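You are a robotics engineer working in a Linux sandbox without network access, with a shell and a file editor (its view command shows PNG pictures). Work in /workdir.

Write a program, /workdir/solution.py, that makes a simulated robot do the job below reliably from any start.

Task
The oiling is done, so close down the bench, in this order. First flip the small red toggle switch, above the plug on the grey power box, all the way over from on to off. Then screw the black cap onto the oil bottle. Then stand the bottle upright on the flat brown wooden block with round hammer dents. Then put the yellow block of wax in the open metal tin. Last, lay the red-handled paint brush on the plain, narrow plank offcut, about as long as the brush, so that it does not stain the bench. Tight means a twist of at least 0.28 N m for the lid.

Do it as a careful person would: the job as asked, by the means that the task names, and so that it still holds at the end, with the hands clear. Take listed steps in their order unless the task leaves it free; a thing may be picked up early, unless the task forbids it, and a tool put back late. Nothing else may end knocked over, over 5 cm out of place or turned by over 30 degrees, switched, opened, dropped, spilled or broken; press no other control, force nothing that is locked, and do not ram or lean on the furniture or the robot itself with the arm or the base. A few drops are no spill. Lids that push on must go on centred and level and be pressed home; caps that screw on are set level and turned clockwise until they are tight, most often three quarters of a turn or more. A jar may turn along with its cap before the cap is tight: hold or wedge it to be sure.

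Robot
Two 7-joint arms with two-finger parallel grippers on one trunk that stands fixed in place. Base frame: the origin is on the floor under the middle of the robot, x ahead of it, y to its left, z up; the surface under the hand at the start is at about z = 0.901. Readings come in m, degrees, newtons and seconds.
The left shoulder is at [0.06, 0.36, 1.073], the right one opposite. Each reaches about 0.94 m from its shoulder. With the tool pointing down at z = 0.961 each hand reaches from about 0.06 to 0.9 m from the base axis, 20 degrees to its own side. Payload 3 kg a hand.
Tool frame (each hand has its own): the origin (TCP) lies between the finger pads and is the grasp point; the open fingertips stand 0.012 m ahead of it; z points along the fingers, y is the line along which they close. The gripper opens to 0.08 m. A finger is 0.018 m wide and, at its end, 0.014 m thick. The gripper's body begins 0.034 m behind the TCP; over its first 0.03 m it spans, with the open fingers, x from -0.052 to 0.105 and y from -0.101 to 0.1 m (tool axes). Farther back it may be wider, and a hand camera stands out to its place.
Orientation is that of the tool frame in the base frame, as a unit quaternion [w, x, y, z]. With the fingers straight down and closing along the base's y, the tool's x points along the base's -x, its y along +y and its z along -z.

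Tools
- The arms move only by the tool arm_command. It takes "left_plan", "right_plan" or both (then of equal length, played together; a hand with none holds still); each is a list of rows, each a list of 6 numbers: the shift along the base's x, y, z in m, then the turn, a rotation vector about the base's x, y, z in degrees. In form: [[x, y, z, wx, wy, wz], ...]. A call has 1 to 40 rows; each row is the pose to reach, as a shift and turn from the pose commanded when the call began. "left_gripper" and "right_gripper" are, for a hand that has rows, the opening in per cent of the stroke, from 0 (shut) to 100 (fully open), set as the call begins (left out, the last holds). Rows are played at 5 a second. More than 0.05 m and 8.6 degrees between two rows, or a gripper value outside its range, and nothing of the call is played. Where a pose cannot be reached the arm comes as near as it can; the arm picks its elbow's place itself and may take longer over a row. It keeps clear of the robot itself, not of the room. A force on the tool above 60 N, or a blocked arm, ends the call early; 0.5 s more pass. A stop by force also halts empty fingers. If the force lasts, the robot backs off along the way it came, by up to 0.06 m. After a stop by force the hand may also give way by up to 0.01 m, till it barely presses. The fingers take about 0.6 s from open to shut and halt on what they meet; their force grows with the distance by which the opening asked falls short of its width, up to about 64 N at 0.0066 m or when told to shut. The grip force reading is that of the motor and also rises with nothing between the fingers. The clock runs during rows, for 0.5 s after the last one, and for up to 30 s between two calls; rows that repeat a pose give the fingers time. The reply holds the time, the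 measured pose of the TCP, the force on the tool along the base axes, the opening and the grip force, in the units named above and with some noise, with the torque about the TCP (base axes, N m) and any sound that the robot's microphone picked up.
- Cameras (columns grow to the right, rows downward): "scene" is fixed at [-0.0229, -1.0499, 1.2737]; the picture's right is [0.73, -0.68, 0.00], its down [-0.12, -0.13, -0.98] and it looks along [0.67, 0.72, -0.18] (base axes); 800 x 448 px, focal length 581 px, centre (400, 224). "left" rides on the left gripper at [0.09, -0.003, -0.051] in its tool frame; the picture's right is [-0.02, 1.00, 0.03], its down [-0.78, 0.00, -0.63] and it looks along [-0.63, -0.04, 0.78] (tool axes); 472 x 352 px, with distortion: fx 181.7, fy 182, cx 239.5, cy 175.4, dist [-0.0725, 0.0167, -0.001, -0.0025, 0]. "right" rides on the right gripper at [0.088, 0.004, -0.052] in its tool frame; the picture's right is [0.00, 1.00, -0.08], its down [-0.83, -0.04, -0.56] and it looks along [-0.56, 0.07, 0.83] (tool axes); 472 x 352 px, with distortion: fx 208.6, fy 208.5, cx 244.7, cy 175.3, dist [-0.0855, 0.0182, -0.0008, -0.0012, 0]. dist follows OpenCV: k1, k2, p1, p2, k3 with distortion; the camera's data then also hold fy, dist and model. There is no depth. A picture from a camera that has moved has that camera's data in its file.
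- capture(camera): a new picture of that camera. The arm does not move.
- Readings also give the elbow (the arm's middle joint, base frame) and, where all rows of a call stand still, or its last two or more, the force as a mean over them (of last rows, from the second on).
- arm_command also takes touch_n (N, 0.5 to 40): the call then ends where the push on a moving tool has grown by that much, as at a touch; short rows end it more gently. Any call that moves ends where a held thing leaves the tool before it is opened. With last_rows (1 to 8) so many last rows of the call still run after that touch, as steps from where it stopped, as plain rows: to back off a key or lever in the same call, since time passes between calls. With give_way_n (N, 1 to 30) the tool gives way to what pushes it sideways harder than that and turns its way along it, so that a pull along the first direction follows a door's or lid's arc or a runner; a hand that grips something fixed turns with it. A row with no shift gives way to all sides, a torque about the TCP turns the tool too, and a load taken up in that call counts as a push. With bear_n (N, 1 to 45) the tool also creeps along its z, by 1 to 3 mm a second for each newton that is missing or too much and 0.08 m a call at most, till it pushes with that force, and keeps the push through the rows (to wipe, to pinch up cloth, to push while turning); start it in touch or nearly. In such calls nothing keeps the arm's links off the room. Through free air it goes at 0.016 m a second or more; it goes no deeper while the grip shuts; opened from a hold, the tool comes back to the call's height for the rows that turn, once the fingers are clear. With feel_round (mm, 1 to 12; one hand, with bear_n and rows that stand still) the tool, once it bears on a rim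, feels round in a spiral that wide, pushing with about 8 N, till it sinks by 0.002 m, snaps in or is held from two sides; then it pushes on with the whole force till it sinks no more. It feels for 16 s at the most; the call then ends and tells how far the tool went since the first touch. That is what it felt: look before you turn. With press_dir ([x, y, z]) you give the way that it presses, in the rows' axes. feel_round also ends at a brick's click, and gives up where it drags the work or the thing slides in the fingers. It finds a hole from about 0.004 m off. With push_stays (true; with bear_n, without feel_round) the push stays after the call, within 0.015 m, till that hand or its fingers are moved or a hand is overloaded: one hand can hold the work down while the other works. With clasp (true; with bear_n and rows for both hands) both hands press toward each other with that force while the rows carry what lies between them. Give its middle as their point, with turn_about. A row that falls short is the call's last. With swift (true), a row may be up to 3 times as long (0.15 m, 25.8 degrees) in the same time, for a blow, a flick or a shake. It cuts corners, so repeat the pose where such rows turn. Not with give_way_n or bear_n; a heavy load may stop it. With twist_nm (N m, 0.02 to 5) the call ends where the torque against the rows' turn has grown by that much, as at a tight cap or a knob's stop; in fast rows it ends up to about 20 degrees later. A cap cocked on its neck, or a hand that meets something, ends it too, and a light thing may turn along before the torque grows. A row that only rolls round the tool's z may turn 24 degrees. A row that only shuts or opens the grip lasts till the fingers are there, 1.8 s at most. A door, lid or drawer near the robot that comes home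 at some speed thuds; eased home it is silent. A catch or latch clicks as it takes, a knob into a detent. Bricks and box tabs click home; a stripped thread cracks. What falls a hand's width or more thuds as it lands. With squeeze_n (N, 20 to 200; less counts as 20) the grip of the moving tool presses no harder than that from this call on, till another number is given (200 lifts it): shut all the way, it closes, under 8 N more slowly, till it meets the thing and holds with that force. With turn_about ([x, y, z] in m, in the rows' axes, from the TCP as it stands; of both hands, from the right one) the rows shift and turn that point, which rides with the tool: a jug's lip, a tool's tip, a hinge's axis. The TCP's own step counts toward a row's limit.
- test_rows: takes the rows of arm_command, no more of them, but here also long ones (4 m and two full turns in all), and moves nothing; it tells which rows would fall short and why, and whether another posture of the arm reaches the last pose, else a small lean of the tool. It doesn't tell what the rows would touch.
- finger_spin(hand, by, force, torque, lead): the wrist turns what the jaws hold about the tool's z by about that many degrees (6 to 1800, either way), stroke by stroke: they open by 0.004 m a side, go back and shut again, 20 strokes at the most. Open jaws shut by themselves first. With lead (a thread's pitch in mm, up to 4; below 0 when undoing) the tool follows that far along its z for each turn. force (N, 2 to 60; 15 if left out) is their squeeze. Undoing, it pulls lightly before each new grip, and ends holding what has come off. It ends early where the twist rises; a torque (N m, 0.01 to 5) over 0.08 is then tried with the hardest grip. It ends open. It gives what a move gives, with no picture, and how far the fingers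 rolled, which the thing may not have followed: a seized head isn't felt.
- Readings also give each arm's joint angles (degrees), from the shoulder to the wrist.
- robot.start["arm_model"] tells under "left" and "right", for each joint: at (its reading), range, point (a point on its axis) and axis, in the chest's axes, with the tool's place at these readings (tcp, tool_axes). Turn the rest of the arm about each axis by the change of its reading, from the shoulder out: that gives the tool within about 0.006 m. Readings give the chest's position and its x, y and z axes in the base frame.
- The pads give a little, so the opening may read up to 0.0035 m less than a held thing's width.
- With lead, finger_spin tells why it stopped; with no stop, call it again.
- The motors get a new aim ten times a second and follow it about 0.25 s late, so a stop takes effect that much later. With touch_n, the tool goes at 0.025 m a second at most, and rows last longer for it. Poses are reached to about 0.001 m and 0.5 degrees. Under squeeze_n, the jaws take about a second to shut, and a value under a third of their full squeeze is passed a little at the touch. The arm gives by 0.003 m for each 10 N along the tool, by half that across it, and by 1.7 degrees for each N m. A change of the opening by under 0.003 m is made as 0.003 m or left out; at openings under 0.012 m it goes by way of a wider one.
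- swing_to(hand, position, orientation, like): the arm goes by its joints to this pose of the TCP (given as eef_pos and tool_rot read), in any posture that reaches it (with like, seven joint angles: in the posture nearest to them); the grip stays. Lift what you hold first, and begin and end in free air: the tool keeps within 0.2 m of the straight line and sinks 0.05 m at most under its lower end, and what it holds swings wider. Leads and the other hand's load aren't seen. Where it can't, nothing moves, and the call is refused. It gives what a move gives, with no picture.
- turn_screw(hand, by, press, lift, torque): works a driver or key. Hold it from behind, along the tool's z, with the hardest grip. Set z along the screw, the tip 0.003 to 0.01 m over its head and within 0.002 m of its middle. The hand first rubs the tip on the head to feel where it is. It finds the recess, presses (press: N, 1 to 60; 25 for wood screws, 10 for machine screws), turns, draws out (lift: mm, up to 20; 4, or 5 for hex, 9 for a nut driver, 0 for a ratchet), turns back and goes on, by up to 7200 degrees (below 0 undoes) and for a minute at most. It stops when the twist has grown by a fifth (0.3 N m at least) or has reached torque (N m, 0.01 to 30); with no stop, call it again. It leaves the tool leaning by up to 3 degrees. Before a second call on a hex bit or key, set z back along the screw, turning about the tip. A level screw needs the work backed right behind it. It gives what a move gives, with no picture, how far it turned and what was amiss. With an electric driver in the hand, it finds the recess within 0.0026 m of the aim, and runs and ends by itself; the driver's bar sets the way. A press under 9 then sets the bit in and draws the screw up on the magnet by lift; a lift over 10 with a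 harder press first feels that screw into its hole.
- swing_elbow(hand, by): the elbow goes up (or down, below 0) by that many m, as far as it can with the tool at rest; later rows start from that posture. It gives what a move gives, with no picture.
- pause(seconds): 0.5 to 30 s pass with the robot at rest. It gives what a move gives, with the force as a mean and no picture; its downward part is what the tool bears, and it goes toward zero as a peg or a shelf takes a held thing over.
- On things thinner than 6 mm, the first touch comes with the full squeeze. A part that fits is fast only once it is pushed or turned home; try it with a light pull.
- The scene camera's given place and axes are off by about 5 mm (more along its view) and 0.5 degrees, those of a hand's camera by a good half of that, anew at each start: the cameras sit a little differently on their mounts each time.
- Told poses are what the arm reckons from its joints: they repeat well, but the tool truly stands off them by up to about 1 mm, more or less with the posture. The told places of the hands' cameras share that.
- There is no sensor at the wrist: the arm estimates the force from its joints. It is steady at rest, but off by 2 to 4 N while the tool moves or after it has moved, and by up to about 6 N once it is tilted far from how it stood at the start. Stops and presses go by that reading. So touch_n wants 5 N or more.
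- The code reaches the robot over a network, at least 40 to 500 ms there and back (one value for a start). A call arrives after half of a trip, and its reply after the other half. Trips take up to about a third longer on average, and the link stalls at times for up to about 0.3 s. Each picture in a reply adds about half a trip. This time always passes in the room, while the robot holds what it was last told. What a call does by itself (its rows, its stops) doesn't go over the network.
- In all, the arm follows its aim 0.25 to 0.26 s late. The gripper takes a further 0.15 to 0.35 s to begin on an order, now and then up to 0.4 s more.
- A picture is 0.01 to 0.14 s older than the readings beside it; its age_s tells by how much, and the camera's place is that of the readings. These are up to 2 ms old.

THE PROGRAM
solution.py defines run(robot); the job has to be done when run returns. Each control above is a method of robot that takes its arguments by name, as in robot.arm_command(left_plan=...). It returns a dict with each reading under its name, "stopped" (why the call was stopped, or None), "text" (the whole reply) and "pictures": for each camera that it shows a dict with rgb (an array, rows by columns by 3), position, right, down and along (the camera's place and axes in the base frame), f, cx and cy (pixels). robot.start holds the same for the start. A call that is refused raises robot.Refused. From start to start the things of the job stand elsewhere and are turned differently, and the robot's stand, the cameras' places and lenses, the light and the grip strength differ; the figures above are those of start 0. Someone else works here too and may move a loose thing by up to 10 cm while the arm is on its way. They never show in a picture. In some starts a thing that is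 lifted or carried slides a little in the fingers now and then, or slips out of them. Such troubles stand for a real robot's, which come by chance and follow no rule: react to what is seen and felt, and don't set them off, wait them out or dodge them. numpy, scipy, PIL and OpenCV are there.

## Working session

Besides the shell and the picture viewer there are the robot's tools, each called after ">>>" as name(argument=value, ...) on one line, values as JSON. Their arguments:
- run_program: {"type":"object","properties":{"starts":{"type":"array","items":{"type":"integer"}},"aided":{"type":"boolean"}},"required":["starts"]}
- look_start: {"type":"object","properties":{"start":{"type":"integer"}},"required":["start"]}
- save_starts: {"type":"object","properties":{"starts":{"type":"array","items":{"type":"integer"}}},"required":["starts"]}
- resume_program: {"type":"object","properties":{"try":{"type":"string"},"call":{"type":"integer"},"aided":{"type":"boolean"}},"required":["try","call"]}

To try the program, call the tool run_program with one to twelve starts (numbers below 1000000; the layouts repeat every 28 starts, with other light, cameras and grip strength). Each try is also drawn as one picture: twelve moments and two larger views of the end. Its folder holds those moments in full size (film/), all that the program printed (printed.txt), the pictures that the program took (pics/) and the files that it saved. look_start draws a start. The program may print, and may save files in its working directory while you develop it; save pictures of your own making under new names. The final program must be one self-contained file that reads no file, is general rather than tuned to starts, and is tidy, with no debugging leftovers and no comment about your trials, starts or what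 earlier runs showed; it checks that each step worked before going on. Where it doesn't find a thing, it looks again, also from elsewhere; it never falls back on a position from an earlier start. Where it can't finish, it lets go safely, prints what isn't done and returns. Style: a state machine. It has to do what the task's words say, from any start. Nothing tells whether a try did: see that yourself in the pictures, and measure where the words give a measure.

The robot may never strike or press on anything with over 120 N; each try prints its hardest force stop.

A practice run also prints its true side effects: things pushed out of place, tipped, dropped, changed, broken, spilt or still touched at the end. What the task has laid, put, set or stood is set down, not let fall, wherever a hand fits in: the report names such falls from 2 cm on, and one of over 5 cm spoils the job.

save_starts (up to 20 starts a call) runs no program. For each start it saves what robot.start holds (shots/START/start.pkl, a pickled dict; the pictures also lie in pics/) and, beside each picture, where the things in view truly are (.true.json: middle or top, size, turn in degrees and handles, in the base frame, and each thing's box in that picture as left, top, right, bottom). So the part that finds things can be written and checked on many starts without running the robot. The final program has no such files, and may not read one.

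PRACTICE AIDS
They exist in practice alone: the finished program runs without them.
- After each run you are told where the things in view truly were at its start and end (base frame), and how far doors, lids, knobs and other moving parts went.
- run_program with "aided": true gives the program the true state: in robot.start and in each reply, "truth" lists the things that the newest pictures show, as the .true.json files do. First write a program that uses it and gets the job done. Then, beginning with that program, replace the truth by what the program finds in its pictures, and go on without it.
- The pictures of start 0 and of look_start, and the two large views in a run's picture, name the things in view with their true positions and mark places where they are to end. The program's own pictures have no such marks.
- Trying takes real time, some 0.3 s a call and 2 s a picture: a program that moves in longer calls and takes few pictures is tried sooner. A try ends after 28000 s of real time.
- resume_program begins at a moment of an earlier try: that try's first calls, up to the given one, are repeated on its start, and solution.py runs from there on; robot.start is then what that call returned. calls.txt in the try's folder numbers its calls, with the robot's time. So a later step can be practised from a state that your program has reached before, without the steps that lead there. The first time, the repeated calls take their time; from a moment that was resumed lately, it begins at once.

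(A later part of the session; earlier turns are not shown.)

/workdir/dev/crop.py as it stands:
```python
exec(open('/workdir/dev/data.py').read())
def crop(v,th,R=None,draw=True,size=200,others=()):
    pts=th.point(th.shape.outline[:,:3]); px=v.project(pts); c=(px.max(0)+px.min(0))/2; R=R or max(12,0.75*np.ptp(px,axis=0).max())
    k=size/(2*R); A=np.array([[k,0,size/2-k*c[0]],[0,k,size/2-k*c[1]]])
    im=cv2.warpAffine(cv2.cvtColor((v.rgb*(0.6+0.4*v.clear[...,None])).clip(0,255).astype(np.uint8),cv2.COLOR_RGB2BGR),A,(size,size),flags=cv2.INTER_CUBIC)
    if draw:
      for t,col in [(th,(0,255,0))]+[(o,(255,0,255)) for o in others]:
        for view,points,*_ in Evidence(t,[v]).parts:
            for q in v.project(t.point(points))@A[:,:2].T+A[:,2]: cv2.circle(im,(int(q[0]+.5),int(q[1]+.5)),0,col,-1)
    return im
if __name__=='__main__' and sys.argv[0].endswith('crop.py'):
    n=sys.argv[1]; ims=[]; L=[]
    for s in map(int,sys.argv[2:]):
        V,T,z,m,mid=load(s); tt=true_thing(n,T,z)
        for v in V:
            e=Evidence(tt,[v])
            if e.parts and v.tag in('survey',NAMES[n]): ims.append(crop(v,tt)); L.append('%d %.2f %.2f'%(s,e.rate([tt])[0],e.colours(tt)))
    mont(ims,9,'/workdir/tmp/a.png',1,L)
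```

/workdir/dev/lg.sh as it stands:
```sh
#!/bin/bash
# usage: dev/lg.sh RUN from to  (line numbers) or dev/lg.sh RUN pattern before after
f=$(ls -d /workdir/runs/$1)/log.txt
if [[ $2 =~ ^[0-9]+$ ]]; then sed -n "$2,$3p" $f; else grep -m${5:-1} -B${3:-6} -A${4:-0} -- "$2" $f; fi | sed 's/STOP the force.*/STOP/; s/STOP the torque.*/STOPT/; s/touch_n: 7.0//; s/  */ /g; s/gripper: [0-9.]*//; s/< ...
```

>>> run_program(starts=[17,18,19,20,22,24,25,27,2,4,36,49], aided=true)

```text
start 17: the program ran to its end; ended at 318 s after 164 calls; force stops 0; side effects: none; picture: runs/018_start17/film.png
truly, at the start (base frame, m): power switch middle [0.787, -0.638, 1.106], turned to 24.9 degrees (shut -25.0, open 25.0); linseed oil bottle middle [0.625, -0.286, 0.984], turned -52.0 degrees; striking block middle [0.658, -0.089, 0.912], turned 47.0 degrees; beeswax block middle [0.532, -0.228, 0.912], turned -131.0 degrees; open tin middle [0.822, -0.351, 0.931], turned 130.0 degrees; paint brush middle [0.603, -0.513, 0.908], turned -47.0 degrees; wood offcut middle [0.389, -0.123, 0.916], turned 97.0 degrees
truly, at the end (base frame, m): power switch middle [0.787, -0.638, 1.094], turned to -25.0 degrees (shut -25.0, open 25.0); linseed oil bottle middle [0.662, -0.092, 1.008], turned -98.0 degrees; striking block middle [0.658, -0.089, 0.912], turned 47.0 degrees; beeswax block middle [0.833, -0.353, 0.933], turned -5.0 degrees; open tin middle [0.833, -0.353, 0.931], turned 130.0 degrees; paint brush middle [0.389, -0.123, 0.94], turned 97.0 degrees; wood offcut middle [0.389, -0.123, 0.916], turned 97.0 degrees
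truly, parts that move: power switch turns from -25 (shut) to 25 (open) degrees: 24.9 at the start, -25 to 24.9 on the way, -25 at the end; vice jaw slides from -70 (shut) to 49 (open) mm: -0 at the start, -0 to -0 on the way, -0 at the end; square lock nut turns from 0 (shut) to 180 (open) degrees: 180 at the start, 180 to 180 on the way, 180 at the end; vice handle turns from 0 (shut) to 360 (open) degrees: -0 at the start, -0 to -0 on the way, -0 at the end; bolt drawer slides from 0 (shut) to 330 (open) mm: 0 at the start, 0 to 0 on the way, 0 at the end; second timber screw slides from 0 (shut) to 35 (open) mm: 0 at the start, 0 to 0 on the way, 0 at the end; first timber screw slides from 0 (shut) to 35 (open) mm: 0 at the start, 0 to 0 on the way, 0 at the end
LAY_BRUSH: the right arm was stopped: stopped in row 5 (right hand): the held thing left the tool; the commanded pose is now the measured one
RECOVER: the brush slipped out of the fingers
All done.

start 18: the program ran to its end; ended at 425 s after 193 calls; force stops 0; side effects: none; picture: runs/018_start18/film.png
truly, at the start (base frame, m): power switch middle [0.774, -0.679, 1.1], turned to 24.9 degrees (shut -25.0, open 25.0); linseed oil bottle middle [0.545, -0.073, 0.978], turned 139.0 degrees; striking block middle [0.629, -0.159, 0.906], turned -46.0 degrees; beeswax block middle [0.535, -0.427, 0.906], turned -115.0 degrees; open tin middle [0.796, -0.379, 0.925], turned -19.0 degrees; paint brush middle [0.584, -0.572, 0.902], turned -45.0 degrees; wood offcut middle [0.384, -0.083, 0.912], turned -128.0 degrees; lid middle [0.422, -0.393, 0.902], turned -54.0 degrees
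truly, at the end (base frame, m): power switch middle [0.774, -0.679, 1.088], turned to -25.0 degrees (shut -25.0, open 25.0); linseed oil bottle middle [0.629, -0.159, 1.001], turned 109.0 degrees; striking block middle [0.629, -0.159, 0.906], turned -46.0 degrees; beeswax block middle [0.796, -0.38, 0.927], turned 9.0 degrees; open tin middle [0.796, -0.38, 0.925], turned -19.0 degrees; paint brush middle [0.387, -0.082, 0.939], turned -130.0 degrees; wood offcut middle [0.384, -0.083, 0.912], turned -128.0 degrees
truly, parts that move: power switch turns from -25 (shut) to 25 (open) degrees: 24.9 at the start, -25 to 24.9 on the way, -25 at the end; vice jaw slides from -70 (shut) to 49 (open) mm: -0 at the start, -0 to -0 on the way, -0 at the end; square lock nut turns from 0 (shut) to 180 (open) degrees: 180 at the start, 180 to 180 on the way, 180 at the end; vice handle turns from 0 (shut) to 360 (open) degrees: -0 at the start, -0 to -0 on the way, -0 at the end; second timber screw slides from 0 (shut) to 35 (open) mm: 0 at the start, 0 to 0 on the way, 0 at the end; bolt drawer slides from 0 (shut) to 330 (open) mm: 0 at the start, 0 to 0 on the way, 0 at the end
arm gap 0.019 call 59 move<hold_bottle<tighten_cap
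arm gap 0.019 call 60 grip<hold_bottle<tighten_cap
arm gap 0.019 call 66 grip<tighten_cap
STOW_WAX: there is no free way to the work
LAY_BRUSH: there is no free way to the work
All done.

start 19: the program ran to its end; ended at 208 s after 117 calls; force stops 0; side effects: none; picture: runs/018_start19/film.png
truly, at the start (base frame, m): power switch middle [0.744, -0.667, 1.111], turned to 24.9 degrees (shut -25.0, open 25.0); linseed oil bottle middle [0.548, -0.228, 0.988], turned 56.0 degrees; striking block middle [0.559, -0.018, 0.916], turned 158.0 degrees; beeswax block middle [0.603, -0.324, 0.916], turned 152.0 degrees; open tin middle [0.786, -0.38, 0.936], turned -36.0 degrees; paint brush middle [0.564, -0.538, 0.913], turned -47.0 degrees; wood offcut middle [0.303, -0.106, 0.921], turned 52.0 degrees
truly, at the end (base frame, m): power switch middle [0.744, -0.667, 1.098], turned to -25.0 degrees (shut -25.0, open 25.0); linseed oil bottle middle [0.55, -0.024, 1.012], turned 26.0 degrees; striking block middle [0.559, -0.018, 0.916], turned 158.0 degrees; beeswax block middle [0.786, -0.38, 0.938], turned 85.0 degrees; open tin middle [0.786, -0.38, 0.936], turned -36.0 degrees; paint brush middle [0.303, -0.107, 0.945], turned -128.0 degrees; wood offcut middle [0.303, -0.106, 0.921], turned 52.0 degrees
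truly, parts that move: power switch turns from -25 (shut) to 25 (open) degrees: 24.9 at the start, -25 to 24.9 on the way, -25 at the end; vice jaw slides from -70 (shut) to 49 (open) mm: -0 at the start, -0 to -0 on the way, -0 at the end; vice handle turns from 0 (shut) to 360 (open) degrees: -0 at the start, -0 to -0 on the way, -0 at the end; bolt drawer slides from 0 (shut) to 330 (open) mm: 0 at the start, 0 to 0 on the way, 0 at the end; second timber screw slides from 0 (shut) to 35 (open) mm: 0 at the start, 0 to 0 on the way, 0 at the end
All done.

start 20: the program ran to its end; ended at 211 s after 112 calls; force stops 0; side effects: none; picture: runs/018_start20/film.png
truly, at the start (base frame, m): power switch middle [0.791, -0.603, 1.114], turned to 24.9 degrees (shut -25.0, open 25.0); linseed oil bottle middle [0.642, -0.241, 0.992], turned 80.0 degrees; striking block middle [0.659, 0.028, 0.921], turned -49.0 degrees; beeswax block middle [0.464, -0.24, 0.92], turned -52.0 degrees; open tin middle [0.835, -0.316, 0.939], turned 49.0 degrees; paint brush middle [0.651, -0.533, 0.916], turned -43.0 degrees; wood offcut middle [0.377, -0.115, 0.926], turned -160.0 degrees; lid middle [0.541, -0.294, 0.916], turned -12.0 degrees; vice jaw middle [0.519, -0.54, 0.841], slid to -0.0 (shut -0.07, open 0.049)
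truly, at the end (base frame, m): power switch middle [0.791, -0.603, 1.102], turned to -25.0 degrees (shut -25.0, open 25.0); linseed oil bottle middle [0.66, 0.028, 1.017], turned 50.0 degrees; striking block middle [0.659, 0.028, 0.921], turned -49.0 degrees; beeswax block middle [0.839, -0.319, 0.944], turned 2.0 degrees; open tin middle [0.836, -0.319, 0.939], turned 48.0 degrees; paint brush middle [0.381, -0.117, 0.953], turned -160.0 degrees; wood offcut middle [0.377, -0.115, 0.926], turned -160.0 degrees
truly, parts that move: power switch turns from -25 (shut) to 25 (open) degrees: 24.9 at the start, -25 to 24.9 on the way, -25 at the end; vice jaw slides from -70 (shut) to 49 (open) mm: -0 at the start, -0 to -0 on the way, -0 at the end; vice handle turns from 0 (shut) to 360 (open) degrees: -0 at the start, -0 to -0 on the way, -0 at the end; square lock nut turns from 0 (shut) to 180 (open) degrees: 180 at the start, 180 to 180 on the way, 180 at the end; second timber screw slides from 0 (shut) to 35 (open) mm: 0 at the start, 0 to 0 on the way, 0 at the end; first timber screw slides from 0 (shut) to 35 (open) mm: 0 at the start, 0 to 0 on the way, 0 at the end
All done.

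start 22: the program ran to its end; ended at 222 s after 123 calls; force stops 0; side effects: none; picture: runs/018_start22/film.png
truly, at the start (base frame, m): power switch middle [0.813, -0.656, 1.103], turned to 24.9 degrees (shut -25.0, open 25.0); linseed oil bottle middle [0.564, -0.255, 0.981], turned 175.0 degrees; striking block middle [0.655, -0.128, 0.909], turned -33.0 degrees; beeswax block middle [0.787, -0.342, 0.909], turned 44.0 degrees; open tin middle [0.914, -0.409, 0.928], turned -16.0 degrees; paint brush middle [0.625, -0.555, 0.905], turned -39.0 degrees; wood offcut middle [0.469, -0.043, 0.913], turned 83.0 degrees; lid middle [0.527, -0.433, 0.905], turned -19.0 degrees
truly, at the end (base frame, m): power switch middle [0.813, -0.656, 1.091], turned to -25.0 degrees (shut -25.0, open 25.0); linseed oil bottle middle [0.654, -0.128, 1.005], turned 129.0 degrees; striking block middle [0.655, -0.128, 0.909], turned -33.0 degrees; beeswax block middle [0.919, -0.401, 0.93], turned -130.0 degrees; open tin middle [0.919, -0.402, 0.928], turned -19.0 degrees; paint brush middle [0.468, -0.044, 0.938], turned 82.0 degrees; wood offcut middle [0.469, -0.043, 0.913], turned 83.0 degrees
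truly, parts that move: power switch turns from -25 (shut) to 25 (open) degrees: 24.9 at the start, -25 to 24.9 on the way, -25 at the end; vice jaw slides from -70 (shut) to 49 (open) mm: -0 at the start, -0 to -0 on the way, -0 at the end; square lock nut turns from 0 (shut) to 180 (open) degrees: 180 at the start, 180 to 180 on the way, 180 at the end; vice handle turns from 0 (shut) to 360 (open) degrees: -0 at the start, -0 to -0 on the way, -0 at the end; second timber screw slides from 0 (shut) to 35 (open) mm: 0 at the start, 0 to 0 on the way, 0 at the end
All done.

start 24: the program ran to its end; ended at 256 s after 148 calls; force stops 0; side effects: none; picture: runs/018_start24/film.png
truly, at the start (base frame, m): power switch middle [0.83, -0.616, 1.107], turned to 24.9 degrees (shut -25.0, open 25.0); linseed oil bottle middle [0.58, -0.07, 0.984], turned -74.0 degrees; striking block middle [0.707, -0.124, 0.913], turned -44.0 degrees; beeswax block middle [0.603, -0.318, 0.912], turned 168.0 degrees; open tin middle [0.845, -0.341, 0.931], turned -64.0 degrees; paint brush middle [0.626, -0.507, 0.909], turned -45.0 degrees; wood offcut middle [0.446, -0.17, 0.918], turned 149.0 degrees; lid middle [0.52, -0.377, 0.908], turned -21.0 degrees
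truly, at the end (base frame, m): power switch middle [0.83, -0.616, 1.094], turned to -25.0 degrees (shut -25.0, open 25.0); linseed oil bottle middle [0.708, -0.125, 1.01], turned -102.0 degrees; striking block middle [0.707, -0.124, 0.913], turned -44.0 degrees; beeswax block middle [0.849, -0.331, 0.939], turned 66.0 degrees; open tin middle [0.846, -0.337, 0.931], turned -64.0 degrees; paint brush middle [0.449, -0.172, 0.944], turned -32.0 degrees; wood offcut middle [0.446, -0.17, 0.918], turned 149.0 degrees
truly, parts that move: power switch turns from -25 (shut) to 25 (open) degrees: 24.9 at the start, -25 to 24.9 on the way, -25 at the end; vice jaw slides from -70 (shut) to 49 (open) mm: -0 at the start, -0 to -0 on the way, -0 at the end; vice handle turns from 0 (shut) to 360 (open) degrees: -0 at the start, -0 to -0 on the way, -0 at the end; square lock nut turns from 0 (shut) to 180 (open) degrees: 180 at the start, 180 to 180 on the way, 180 at the end; second timber screw slides from 0 (shut) to 35 (open) mm: 0 at the start, 0 to 0 on the way, 0 at the end; bolt drawer slides from 0 (shut) to 330 (open) mm: 0 at the start, 0 to 0 on the way, 0 at the end
LAY_BRUSH: the right arm was stopped: stopped in row 4 (right hand): the held thing left the tool; the commanded pose is now the measured one
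RECOVER: the brush slipped out of the fingers
All done.

start 25: the program ran to its end; ended at 257 s after 135 calls; force stops 0; side effects: none; picture: runs/018_start25/film.png
truly, at the start (base frame, m): power switch middle [0.987, -0.166, 1.116], turned to 24.9 degrees (shut -25.0, open 25.0); linseed oil bottle middle [0.559, -0.068, 0.993], turned 41.0 degrees; striking block middle [0.489, 0.168, 0.922], turned -9.0 degrees; beeswax block middle [0.574, 0.023, 0.921], turned 12.0 degrees; open tin middle [0.649, -0.066, 0.94], turned 92.0 degrees; paint brush middle [0.777, -0.206, 0.918], turned -4.0 degrees; wood offcut middle [0.372, -0.074, 0.928], turned -128.0 degrees; oak peg middle [0.649, 0.172, 0.921], turned -69.0 degrees; wooden mallet middle [0.675, 0.443, 0.944], turned 89.0 degrees; wood chip middle [0.687, 0.029, 0.911], turned 180.0 degrees; oak peg middle [0.582, 0.422, 0.921], turned -98.0 degrees
truly, at the end (base frame, m): power switch middle [0.987, -0.166, 1.103], turned to -25.0 degrees (shut -25.0, open 25.0); linseed oil bottle middle [0.489, 0.167, 1.02], turned 22.0 degrees; striking block middle [0.489, 0.168, 0.922], turned -9.0 degrees; beeswax block middle [0.643, -0.058, 0.942], turned -48.0 degrees; open tin middle [0.643, -0.058, 0.94], turned 91.0 degrees; paint brush middle [0.374, -0.076, 0.954], turned 51.0 degrees; wood offcut middle [0.375, -0.076, 0.928], turned -126.0 degrees
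truly, parts that move: power switch turns from -25 (shut) to 25 (open) degrees: 24.9 at the start, -25 to 24.9 on the way, -25 at the end; second timber screw slides from 0 (shut) to 35 (open) mm: 0 at the start, 0 to 0 on the way, 0 at the end; vice jaw slides from -70 (shut) to 49 (open) mm: -0 at the start, -0 to -0 on the way, -0 at the end; first timber screw slides from 0 (shut) to 35 (open) mm: 0 at the start, 0 to 0 on the way, 0 at the end; vice handle turns from 0 (shut) to 360 (open) degrees: -0 at the start, -0 to -0 on the way, -0 at the end; square lock nut turns from 0 (shut) to 180 (open) degrees: 180 at the start, 180 to 180 on the way, 180 at the end; bolt drawer slides from 0 (shut) to 330 (open) mm: 0 at the start, 0 to 0 on the way, 0 at the end
All done.

start 27: the program ran to its end; ended at 198 s after 118 calls; force stops 0; side effects: none; picture: runs/018_start27/film.png
truly, at the start (base frame, m): power switch middle [0.79, -0.587, 1.113], turned to 24.9 degrees (shut -25.0, open 25.0); linseed oil bottle middle [0.605, -0.189, 0.991], turned -102.0 degrees; striking block middle [0.648, 0.04, 0.92], turned 147.0 degrees; beeswax block middle [0.491, -0.142, 0.919], turned 121.0 degrees; open tin middle [0.829, -0.246, 0.938], turned -121.0 degrees; paint brush middle [0.603, -0.46, 0.915], turned -49.0 degrees; wood offcut middle [0.37, -0.035, 0.925], turned 41.0 degrees; lid middle [0.537, -0.281, 0.915], turned -78.0 degrees; battery charger plug middle [0.789, -0.586, 1.022], turned -135.0 degrees; battery charger middle [0.71, -0.392, 0.934], turned -45.0 degrees; vice jaw middle [0.517, -0.527, 0.84], slid to -0.0 (shut -0.07, open 0.049)
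truly, at the end (base frame, m): power switch middle [0.79, -0.587, 1.1], turned to -25.0 degrees (shut -25.0, open 25.0); linseed oil bottle middle [0.648, 0.042, 1.017], turned -132.0 degrees; striking block middle [0.648, 0.04, 0.92], turned 147.0 degrees; beeswax block middle [0.829, -0.247, 0.94], turned -169.0 degrees; open tin middle [0.829, -0.247, 0.938], turned -123.0 degrees; paint brush middle [0.37, -0.034, 0.951], turned -141.0 degrees; wood offcut middle [0.37, -0.035, 0.925], turned 41.0 degrees
truly, parts that move: power switch turns from -25 (shut) to 25 (open) degrees: 24.9 at the start, -25 to 24.9 on the way, -25 at the end; vice jaw slides from -70 (shut) to 49 (open) mm: -0 at the start, -0 to -0 on the way, -0 at the end; vice handle turns from 0 (shut) to 360 (open) degrees: -0 at the start, -0 to -0 on the way, -0 at the end; square lock nut turns from 0 (shut) to 180 (open) degrees: 180 at the start, 180 to 180 on the way, 180 at the end; second timber screw slides from 0 (shut) to 35 (open) mm: 0 at the start, 0 to 0 on the way, 0 at the end; first timber screw slides from 0 (shut) to 35 (open) mm: 0 at the start, 0 to 0 on the way, 0 at the end
All done.

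start 2: the program ran to its end; ended at 287 s after 154 calls; force stops 0; side effects: none; picture: runs/018_start2/film.png
truly, at the start (base frame, m): power switch middle [0.961, 0.222, 1.101], turned to 24.9 degrees (shut -25.0, open 25.0); linseed oil bottle middle [0.54, 0.3, 0.979], turned 122.0 degrees; striking block middle [0.504, 0.446, 0.907], turned -164.0 degrees; beeswax block middle [0.561, 0.131, 0.907], turned -28.0 degrees; open tin middle [0.842, 0.477, 0.926], turned 65.0 degrees; paint brush middle [0.754, 0.159, 0.903], turned -3.0 degrees; wood offcut middle [0.357, 0.337, 0.913], turned -71.0 degrees; oak peg middle [0.611, 0.499, 0.907], turned -48.0 degrees
truly, at the end (base frame, m): power switch middle [0.961, 0.222, 1.089], turned to -25.0 degrees (shut -25.0, open 25.0); linseed oil bottle middle [0.503, 0.446, 1.003], turned 52.0 degrees; striking block middle [0.504, 0.446, 0.907], turned -164.0 degrees; beeswax block middle [0.844, 0.476, 0.928], turned -96.0 degrees; open tin middle [0.843, 0.476, 0.926], turned 65.0 degrees; paint brush middle [0.359, 0.335, 0.939], turned 109.0 degrees; wood offcut middle [0.357, 0.337, 0.913], turned -71.0 degrees
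truly, parts that move: power switch turns from -25 (shut) to 25 (open) degrees: 24.9 at the start, -25 to 24.9 on the way, -25 at the end; second timber screw slides from 0 (shut) to 35 (open) mm: 0 at the start, 0 to 0 on the way, 0 at the end; first timber screw slides from 0 (shut) to 35 (open) mm: 0 at the start, 0 to 0 on the way, 0 at the end; vice jaw slides from -70 (shut) to 49 (open) mm: -0 at the start, -0 to -0 on the way, -0 at the end; square lock nut turns from 0 (shut) to 180 (open) degrees: 180 at the start, 180 to 180 on the way, 180 at the end; vice handle turns from 0 (shut) to 360 (open) degrees: -0 at the start, -0 to -0 on the way, -0 at the end
All done.

start 4: the program ran to its end; ended at 246 s after 146 calls; force stops 0; side effects: none; picture: runs/018_start4/film.png
truly, at the start (base frame, m): power switch middle [0.992, 0.202, 1.106], turned to 24.9 degrees (shut -25.0, open 25.0); linseed oil bottle middle [0.409, 0.302, 0.983], turned -174.0 degrees; striking block middle [0.452, 0.513, 0.912], turned -152.0 degrees; beeswax block middle [0.646, 0.214, 0.911], turned 110.0 degrees; open tin middle [0.826, 0.454, 0.93], turned 30.0 degrees; paint brush middle [0.784, 0.149, 0.908], turned 1.0 degrees; wood offcut middle [0.336, 0.156, 0.916], turned -163.0 degrees; oak peg middle [0.621, 0.502, 0.911], turned -47.0 degrees; lid middle [0.545, 0.242, 0.907], turned -54.0 degrees
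truly, at the end (base frame, m): power switch middle [0.992, 0.202, 1.093], turned to -25.0 degrees (shut -25.0, open 25.0); linseed oil bottle middle [0.453, 0.512, 1.008], turned 157.0 degrees; striking block middle [0.452, 0.513, 0.912], turned -152.0 degrees; beeswax block middle [0.824, 0.456, 0.932], turned 76.0 degrees; open tin middle [0.824, 0.455, 0.93], turned 29.0 degrees; paint brush middle [0.332, 0.155, 0.942], turned 18.0 degrees; wood offcut middle [0.336, 0.156, 0.916], turned -163.0 degrees; lid middle [0.453, 0.512, 1.088], turned -153.0 degrees
truly, parts that move: power switch turns from -25 (shut) to 25 (open) degrees: 24.9 at the start, -25 to 24.9 on the way, -25 at the end; second timber screw slides from 0 (shut) to 35 (open) mm: 0 at the start, 0 to 0 on the way, 0 at the end; vice jaw slides from -70 (shut) to 49 (open) mm: -0 at the start, -0 to -0 on the way, -0 at the end; vice handle turns from 0 (shut) to 360 (open) degrees: -0 at the start, -0 to -0 on the way, -0 at the end; bolt drawer slides from 0 (shut) to 330 (open) mm: 0 at the start, 0 to 0 on the way, 0 at the end; first timber screw slides from 0 (shut) to 35 (open) mm: 0 at the start, 0 to 0 on the way, 0 at the end
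arm gap 0.017 call 24 feel<switch_off
All done.

start 36: the program ran to its end; ended at 348 s after 170 calls; force stops 0; side effects: none; picture: runs/018_start36/film.png
truly, at the start (base frame, m): power switch middle [0.793, -0.664, 1.109], turned to 24.9 degrees (shut -25.0, open 25.0); linseed oil bottle middle [0.543, -0.265, 0.987], turned -64.0 degrees; striking block middle [0.578, -0.002, 0.915], turned 135.0 degrees; beeswax block middle [0.644, -0.36, 0.915], turned -125.0 degrees; open tin middle [0.891, -0.432, 0.934], turned -165.0 degrees; paint brush middle [0.565, -0.505, 0.911], turned -41.0 degrees; wood offcut middle [0.435, -0.189, 0.92], turned 44.0 degrees; lid middle [0.502, -0.331, 0.911], turned -44.0 degrees
truly, at the end (base frame, m): power switch middle [0.793, -0.664, 1.096], turned to -25.0 degrees (shut -25.0, open 25.0); linseed oil bottle middle [0.577, -0.001, 1.011], turned -95.0 degrees; striking block middle [0.578, -0.002, 0.915], turned 135.0 degrees; beeswax block middle [0.895, -0.431, 0.935], turned -178.0 degrees; open tin middle [0.895, -0.432, 0.934], turned -165.0 degrees; paint brush middle [0.439, -0.184, 0.946], turned 43.0 degrees; wood offcut middle [0.435, -0.189, 0.92], turned 44.0 degrees
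truly, parts that move: power switch turns from -25 (shut) to 25 (open) degrees: 24.9 at the start, -25 to 24.9 on the way, -25 at the end; vice jaw slides from -70 (shut) to 49 (open) mm: -0 at the start, -0 to -0 on the way, -0 at the end; vice handle turns from 0 (shut) to 360 (open) degrees: -0 at the start, -0 to -0 on the way, -0 at the end; square lock nut turns from 0 (shut) to 180 (open) degrees: 180 at the start, 180 to 180 on the way, 180 at the end; second timber screw slides from 0 (shut) to 35 (open) mm: 0 at the start, 0 to 0 on the way, 0 at the end
LAY_BRUSH: the brush slipped out of the fingers
All done.

start 49: the program ran to its end; ended at 270 s after 163 calls; force stops 0; side effects: none; picture: runs/018_start49/film.png
truly, at the start (base frame, m): power switch middle [0.949, 0.237, 1.115], turned to 24.9 degrees (shut -25.0, open 25.0); linseed oil bottle middle [0.496, 0.308, 0.993], turned 129.0 degrees; striking block middle [0.361, 0.524, 0.921], turned -175.0 degrees; beeswax block middle [0.596, 0.251, 0.921], turned 82.0 degrees; open tin middle [0.768, 0.486, 0.94], turned -176.0 degrees; paint brush middle [0.75, 0.169, 0.917], turned 8.0 degrees; wood offcut middle [0.33, 0.228, 0.926], turned 36.0 degrees; oak peg middle [0.59, 0.505, 0.921], turned -65.0 degrees; lid middle [0.513, 0.201, 0.917], turned 54.0 degrees; wood chip middle [0.654, 0.407, 0.911], turned 175.0 degrees
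truly, at the end (base frame, m): power switch middle [0.949, 0.237, 1.102], turned to -25.0 degrees (shut -25.0, open 25.0); linseed oil bottle middle [0.361, 0.524, 1.018], turned 97.0 degrees; striking block middle [0.361, 0.524, 0.921], turned -175.0 degrees; beeswax block middle [0.769, 0.49, 0.941], turned -97.0 degrees; open tin middle [0.768, 0.49, 0.94], turned -177.0 degrees; paint brush middle [0.328, 0.225, 0.952], turned 35.0 degrees; wood offcut middle [0.33, 0.228, 0.926], turned 36.0 degrees; lid middle [0.361, 0.524, 1.097], turned -85.0 degrees; oak peg middle [0.5, 0.809, 0.921], turned -87.0 degrees
truly, parts that move: power switch turns from -25 (shut) to 25 (open) degrees: 24.9 at the start, -25 to 24.9 on the way, -25 at the end; second timber screw slides from 0 (shut) to 35 (open) mm: 0 at the start, 0 to 0 on the way, 0 at the end; first timber screw slides from 0 (shut) to 35 (open) mm: 0 at the start, 0 to 0 on the way, 0 at the end; vice jaw slides from -70 (shut) to 49 (open) mm: -0 at the start, -0 to -0 on the way, -0 at the end; vice handle turns from 0 (shut) to 360 (open) degrees: -0 at the start, -0 to -0 on the way, -0 at the end; square lock nut turns from 0 (shut) to 180 (open) degrees: 180 at the start, 180 to 180 on the way, 180 at the end; bolt drawer slides from 0 (shut) to 330 (open) mm: 0 at the start, 0 to 0 on the way, 0 at the end
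LAY_BRUSH: the offcut does not stay put
All done.
```

```bash
cd /workdir; for s in 17 24 36; do echo == $s; dev/lg.sh 018_start$s "## LAY" 8 3 | grep -v snap; done; echo == 015_8; dev/lg.sh 015_start8 "slipped" 14 0 | grep -v snap
```

```text
== 17
117 t227 r go n8 p550.2,-458.0,982.2 o51.5 F-0,-1,0 Mz0.14 q-8,-1,-3,134,0,47,35  
 locate brush True [ 605.7 -515.3 898.6] yaw-46 s0.37 true [ 603. -513. 908.] yaw-47.0
119 t229 r go n1 p552.2,-458.5,983.8 o51.5 F0,-0,0 Mz0.04 q-8,-1,-3,134,-0,47,35  
120 t233 r feel<seize<pick_up n12 p551.8,-459.1,913.4 o51.5 F-1,-1,1 Mz0.02 q 
121 t235 r grip<seize<pick_up n1 p551.9,-459.1,913.4 o30.2 F-1,-1,-0 Mz0.04 q squeeze_n: 50,  
122 t237 r move<seize<pick_up n4 p551.8,-459.1,982.9 o30.2 F-1,-1,-1 Mz0.05 q 
123 t239 r go n19 p521.2,-408.1,1008.5 o20.2 F0,-2,-1 Mz0.11 q-4,-10,-2,140,-1,50,12 STOP the held thing left the tool; the commanded pose 
## LAY_BRUSH: the right arm was stopped: stopped in row 5 (right hand): the held thing left the tool; the commanded pose is now the measured one
124 t240 r move<rise<clear_hands n2 p520.6,-408.1,1058.4 o0.0 F0,-0,-1 Mz0.07 q 
## RECOVER: the brush slipped out of the fingers
125 t244 r go<travel<park n13 p366.5,-798.2,1338.1 o80.0 F1,0,-2 Mz0.07 q-20,1,-35,78,1,102,-56  
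== 24
 locate wax True [ 846.4 -341.1 904.8] yaw0 s0.00 true [ 849. -331. 939.] yaw66.0
105 t181 r go n10 p572.6,-451.7,986.3 o52.5 F0,-0,-2 Mz0.02 q-19,2,9,130,-0,48,36  
 locate brush True [ 627. -507. 900.8] yaw-45 s0.45 true [ 626. -507. 909.] yaw-45.0
107 t182 r go n1 p572.7,-451.8,984.3 o52.5 F-0,0,-2 Mz0.11 q-19,2,9,130,-0,48,35  
108 t186 r feel<seize<pick_up n11 p571.6,-452.1,915.6 o52.5 F0,-1,-2 Mz0.25 q 
109 t188 r grip<seize<pick_up n1 p571.6,-452.1,915.5 o30.4 F0,-2,-2 Mz0.26 q squeeze_n: 50,  
110 t190 r move<seize<pick_up n4 p571.3,-451.3,982.8 o16.4 F-0,-0,-1 Mz0.12 q STOP the held thing left the tool; the commanded pose 
## LAY_BRUSH: the right arm was stopped: stopped in row 4 (right hand): the held thing left the tool; the commanded pose is now the measured one
111 t191 r move<rise<clear_hands n2 p571.7,-451.7,1032.4 o0.0 F-0,-0,-1 Mz0.06 q 
## RECOVER: the brush slipped out of the fingers
112 t194 r go<travel<park n13 p365.2,-797.6,1339.0 o79.6 F-1,1,-1 Mz0.15 q-33,1,-23,78,1,102,-55  
== 36
 locate wax True [ 889.2 -430.8 907.6] yaw0 s0.00 true [ 895. -431. 935.] yaw-178.0
123 t258 r go n10 p535.0,-479.0,986.6 o44.4 F1,-1,-1 Mz-0.19 q12,-4,-26,136,-3,48,29  
 locate brush True [ 564.2 -503.4 903.6] yaw-41 s0.44 true [ 565. -505. 911.] yaw-41.0
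125 t260 r go n1 p536.5,-478.3,988.4 o44.4 F0,-0,-1 Mz-0.27 q12,-4,-26,136,-2,48,29  
126 t264 r feel<seize<pick_up n11 p536.0,-479.0,918.2 o44.4 F0,-1,0 Mz-0.28 q 
127 t266 r grip<seize<pick_up n1 p536.0,-478.9,918.4 o23.3 F0,-0,-0 Mz-0.28 q squeeze_n: 50,  
128 t268 r move<seize<pick_up n4 p534.7,-478.5,988.2 o0.0 F2,0,-2 Mz-0.14 q STOP the held thing left the tool; the commanded pose 
## LAY_BRUSH: the brush slipped out of the fingers
129 t272 r go<travel<park n13 p366.6,-798.4,1338.2 o79.9 F-1,2,-1 Mz-0.21 q-1,1,-55,78,1,101,-56  
130 t273 r go<travel<park n0 p366.7,-798.3,1338.1 o79.9 F-1,2,-1 Mz-0.21 q-1,1,-55,78,1,101,-56 by: 0.3 
131 t276 r swing<park<clear_hands n0 p366.7,-798.5,1337.3 o79.9 F-0,1,-1 Mz-0.26 q-25,1,-31,77,1,102,-55 
== 015_8
155 t265 r go<travel<inspect n3 p461.5,-164.1,1137.5 o22.3 F-1,1,-1 Mz-0.12 q-107,27,140,130,-18,72,-3 
 refine follow_slide [ 434.2 -190.9 1122.8] yaw-136 s0.21
 grasp [-38.1 -0.2 15.1] [ 1.4 -0.1 179.9] held [ 434.2 -190.9 1122.8] yaw-136 s0.39 true [ 436. -188. 1128.] yaw-136.0
157 t266 r go<travel<inspect n3 p391.9,-90.8,1155.5 o22.3 F0,0,-1 Mz-0.22 q-98,30,145,130,-18,76,11 
 refine follow_slide [ 364.6 -117.6 1140.9] yaw-136 s0.23
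 grasp [-38.2 -0.2 14.9] [ 1.3 -0.1 179.9] held [ 364.6 -117.6 1140.9] yaw-136 s0.39 true [ 366. -115. 1147.] yaw-136.0
159 t268 r go<travel<inspect n6 p530.0,-235.2,1157.2 o22.3 F-1,3,-1 Mz-0.15 q-101,26,125,120,-22,76,-12 
 refine follow_slide [ 502.8 -262. 1142.6] yaw-136 s0.24
 grasp [-38.1 -0.2 14.9] [ 1.1 -0.1 179.9] held [ 502.8 -262. 1142.6] yaw-136 s0.39 true [ 504. -260. 1148.] yaw-136.0
## LAY_BRUSH: the offcut is not where it was
161 t270 r move<rise<clear_hands n2 p529.5,-235.1,1206.9 o0.0 F0,1,-1 Mz-0.21 q STOP the held thing left the tool; the commanded pose HEARD thud
## RECOVER: the brush slipped out of the fingers
```

```bash
cd /workdir && dev/lg.sh 018_start18 "## STOW" 7 2 | grep -v snap; dev/lg.sh 018_start18 "## LAY" 7 2 | grep -v snap; echo == 49;  dev/lg.sh 018_start49 "## LAY" 18 0 | grep -E "locate|snap"; grep -o "offcut [^;]*" runs/018_start49/log.txt | head -1; echo == 19; grep -E "locate block" runs/018_start19/log.txt;  grep -o "block [^;]*" runs/018_start19/log.txt | head -1; grep -h END runs/018*/log.txt | cut -c1-90
```

```text
82 t174 r feel<seize<pick_up n12 p527.5,-441.1,921.7 o62.4 F0,-2,1 Mz0.03 q 
83 t176 r grip<seize<pick_up n1 p527.5,-441.2,921.9 o39.5 F0,-2,2 Mz0.04 q squeeze_n: 30,  
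84 t178 r move<seize<pick_up n4 p527.7,-441.6,993.1 o39.5 F-0,-2,-1 Mz0.07 q 
85 t184 r go n17 p793.3,-376.0,1042.1 o39.5 F2,-2,-0 Mz0.34 q-13,27,4,96,-110,-7,-78 
 refine follow_slide [ 804.8 -375.8 1011. ] yaw-0 s0.18
 grasp [19.3 -0.1 27. ] [ -1.1 -0.2 -179.8] held [ 804.8 -375.8 1011. ] yaw-0 s0.45 true [ 797. -376. 1019.] yaw0.0
## STOW_WAX: there is no free way to the work
87 t186 r move<rise<clear_hands n2 p793.0,-375.7,1092.6 o39.5 F1,-2,-1 Mz0.30 q 
88 t191 r go<travel<put_back n17 p527.7,-443.1,974.9 o39.5 F2,1,2 Mz0.25 q-23,-5,12,140,3,45,-77 
 refine follow_slide [384.5 -82.2 998.5] yaw-128 s0.26
 grasp [-36.8 -0.2 14.6] [10.1 -0.4 0.1] held [384.5 -82.2 998.5] yaw-128 s0.49 true [ 385. -83. 1002.] yaw-129.0
143 t313 r go<travel<inspect n3 p477.6,-107.4,1058.9 o22.6 F-2,-0,0 Mz0.19 q54,-11,-19,134,-16,55,-188 
 refine follow_slide [ 456.9 -134.4 1044.8] yaw-128 s0.20
 grasp [-34.5 -0.2 13. ] [10.1 -1.8 0.2] held [ 456.9 -134.4 1044.8] yaw-128 s0.49 true [ 456. -137. 1048.] yaw-129.0
 locate offcut True [384.1 -82.7 894.6] yaw52 s0.49 true [384. -83. 912.] yaw-128.0
## LAY_BRUSH: there is no free way to the work
145 t315 r move<rise<clear_hands n2 p476.9,-107.9,1108.7 o22.6 F1,-1,-1 Mz0.09 q 
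146 t320 r go<travel<put_back n21 p527.8,-370.8,1046.6 o22.6 F-0,-0,0 Mz0.11 q26,-8,-28,129,1,67,-69 
== 49
 locate offcut True [275.7 189.4 908.3] yaw36 s0.51 true [330. 228. 926.] yaw36.0
112 snap#25 r carry<set_down<deliver<lay_brush
 locate offcut True [212.7 208.5 908.3] yaw94 s0.40 true [330. 228. 926.] yaw36.0
114 snap#26 r carry<set_down<deliver<lay_brush
 locate offcut True [321.3 227.5 908.3] yaw37 s0.41 true [330. 228. 926.] yaw36.0
116 snap#27 r carry<set_down<deliver<lay_brush
 locate offcut True [276.1 189.7 908.3] yaw36 s0.55 true [330. 228. 926.] yaw36.0
offcut [328.9 227.7 908.3] yaw36 s0.38
== 19
   locate block True [558.1 -17.7 904.9] yaw68 s0.53  true [559. -18. 916.] yaw158.0
block [558.  -18.  904.9] yaw68 s0.47
END [('beeswax block', 37, [0.904, 0.962]), ('open tin', 0, [0.9, 0.962]), ('lid', 0, [1.0
END [('beeswax block', 36, [0.898, 0.955]), ('open tin', 0, [0.894, 0.956]), ('lid', 0, [1
END [('beeswax block', 36, [0.908, 0.967]), ('open tin', 0, [0.904, 0.967]), ('lid', 0, [1
END [('beeswax block', 36, [0.899, 0.958]), ('open tin', 0, [0.895, 0.957]), ('lid', 0, [1
END [('beeswax block', 47, [0.912, 0.976]), ('open tin', 0, [0.908, 0.97]), ('lid', 0, [1.
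END [('beeswax block', 37, [0.901, 0.959]), ('open tin', 0, [0.897, 0.959]), ('lid', 0, [1
END [('beeswax block', 60, [0.904, 0.973]), ('open tin', 0, [0.9, 0.962]), ('lid', 0, [1.0
END [('beeswax block', 36, [0.913, 0.971]), ('open tin', 0, [0.909, 0.971]), ('lid', 0, [1
END [('beeswax block', 36, [0.911, 0.969]), ('open tin', 0, [0.907, 0.969]), ('lid', 0, [1
END [('beeswax block', 36, [0.907, 0.964]), ('open tin', 0, [0.903, 0.965]), ('lid', 0, [1
END [('beeswax block', 37, [0.903, 0.961]), ('open tin', 0, [0.899, 0.961]), ('lid', 0, [1
END [('beeswax block', 36, [0.913, 0.97]), ('open tin', 0, [0.909, 0.971]), ('lid', 0, [1.
```

```bash
cd /workdir && dev/lg.sh 018_start19 "locate block" 10 9 | grep -v snap; python dev/rundata.py 018_start49:24,25,26 018_start18:21; grep -n "snap#2[0-4]" runs/018_start18/log.txt
```

```text
68 t116 r turn<twist_home<tighten_cap n1 p547.2,-229.5,1131.1 o30.8 F1,1,-5 Mz0.80 q 
69 t116 r turn<twist_home<tighten_cap n1 p547.3,-229.5,1131.0 o30.8 F1,1,-5 Mz0.50 q 
70 t118 l grip<tighten_cap n1 p545.5,-225.7,1040.8 o79.9 F1,-3,-2 Mz0.18 q  
71 t119 l move<tighten_cap n3 p522.1,-171.3,1051.7 o79.9 F2,-4,-2 Mz-0.20 q 
72 t125 l go<travel<park n26 p366.7,798.8,1338.0 o79.9 F-1,-1,0 Mz0.03 q-20,1,-35,78,0,101,-55  
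73 t126 l go<travel<park n0 p366.7,798.1,1338.3 o79.9 F-0,-2,1 Mz-0.03 q-20,1,-35,78,0,101,-55 by: 0.3 
74 t128 l swing<park<travel n0 p366.7,798.2,1338.3 o79.9 F2,-2,1 Mz-0.09 q-20,1,-36,78,1,101,-55 
75 t130 r go n6 p557.7,-18.5,1133.1 o30.8 F2,-0,-3 Mz0.03 q12,8,24,100,-3,73,-88 
 grasp [ 0. 0. 171.] [ 0.3 0. 124.7] held [558.5 -18.5 962.1] yaw0 s0.42 true [ 558. -18. 1046.] yaw27.0
 locate block True [558.1 -17.7 904.9] yaw68 s0.53 true [559. -18. 916.] yaw158.0
77 t131 r go n1 p558.4,-17.7,1132.2 o30.8 F1,0,-4 Mz0.04 q12,9,24,99,-4,74,-88 
78 t134 r feel<set_down<deliver n15 p557.7,-17.2,1099.4 o30.8 F2,1,-3 Mz0.16 q STOP
79 t136 r grip<let_go<set_down n1 p557.8,-17.2,1099.5 o44.8 F2,1,-0 Mz0.16 q  
80 t137 r move<shift<let_go n3 p557.6,-17.9,1130.0 o44.8 F0,-0,-4 Mz-0.11 q 
81 t138 r move<rise<deliver n2 p557.2,-17.8,1179.9 o44.8 F-0,0,-2 Mz-0.29 q 
 locate bottle True [550.1 -25.5 928.4] yaw-0 s0.44 true [ 550. -24. 1012.] yaw26.0
83 t143 r go n9 p585.2,-312.9,995.2 o61.7 F1,0,-1 Mz-0.26 q-3,-4,9,142,-32,24,-120  
80:80 snap#20 r inspect<home_in<seize<pick_up<deliver<stow_wax
87:86 snap#21 r inspect<home_in<carry<set_down<deliver<stow_wax
97:93 snap#22 l survey<survey
98:94 snap#23 r survey<survey
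```

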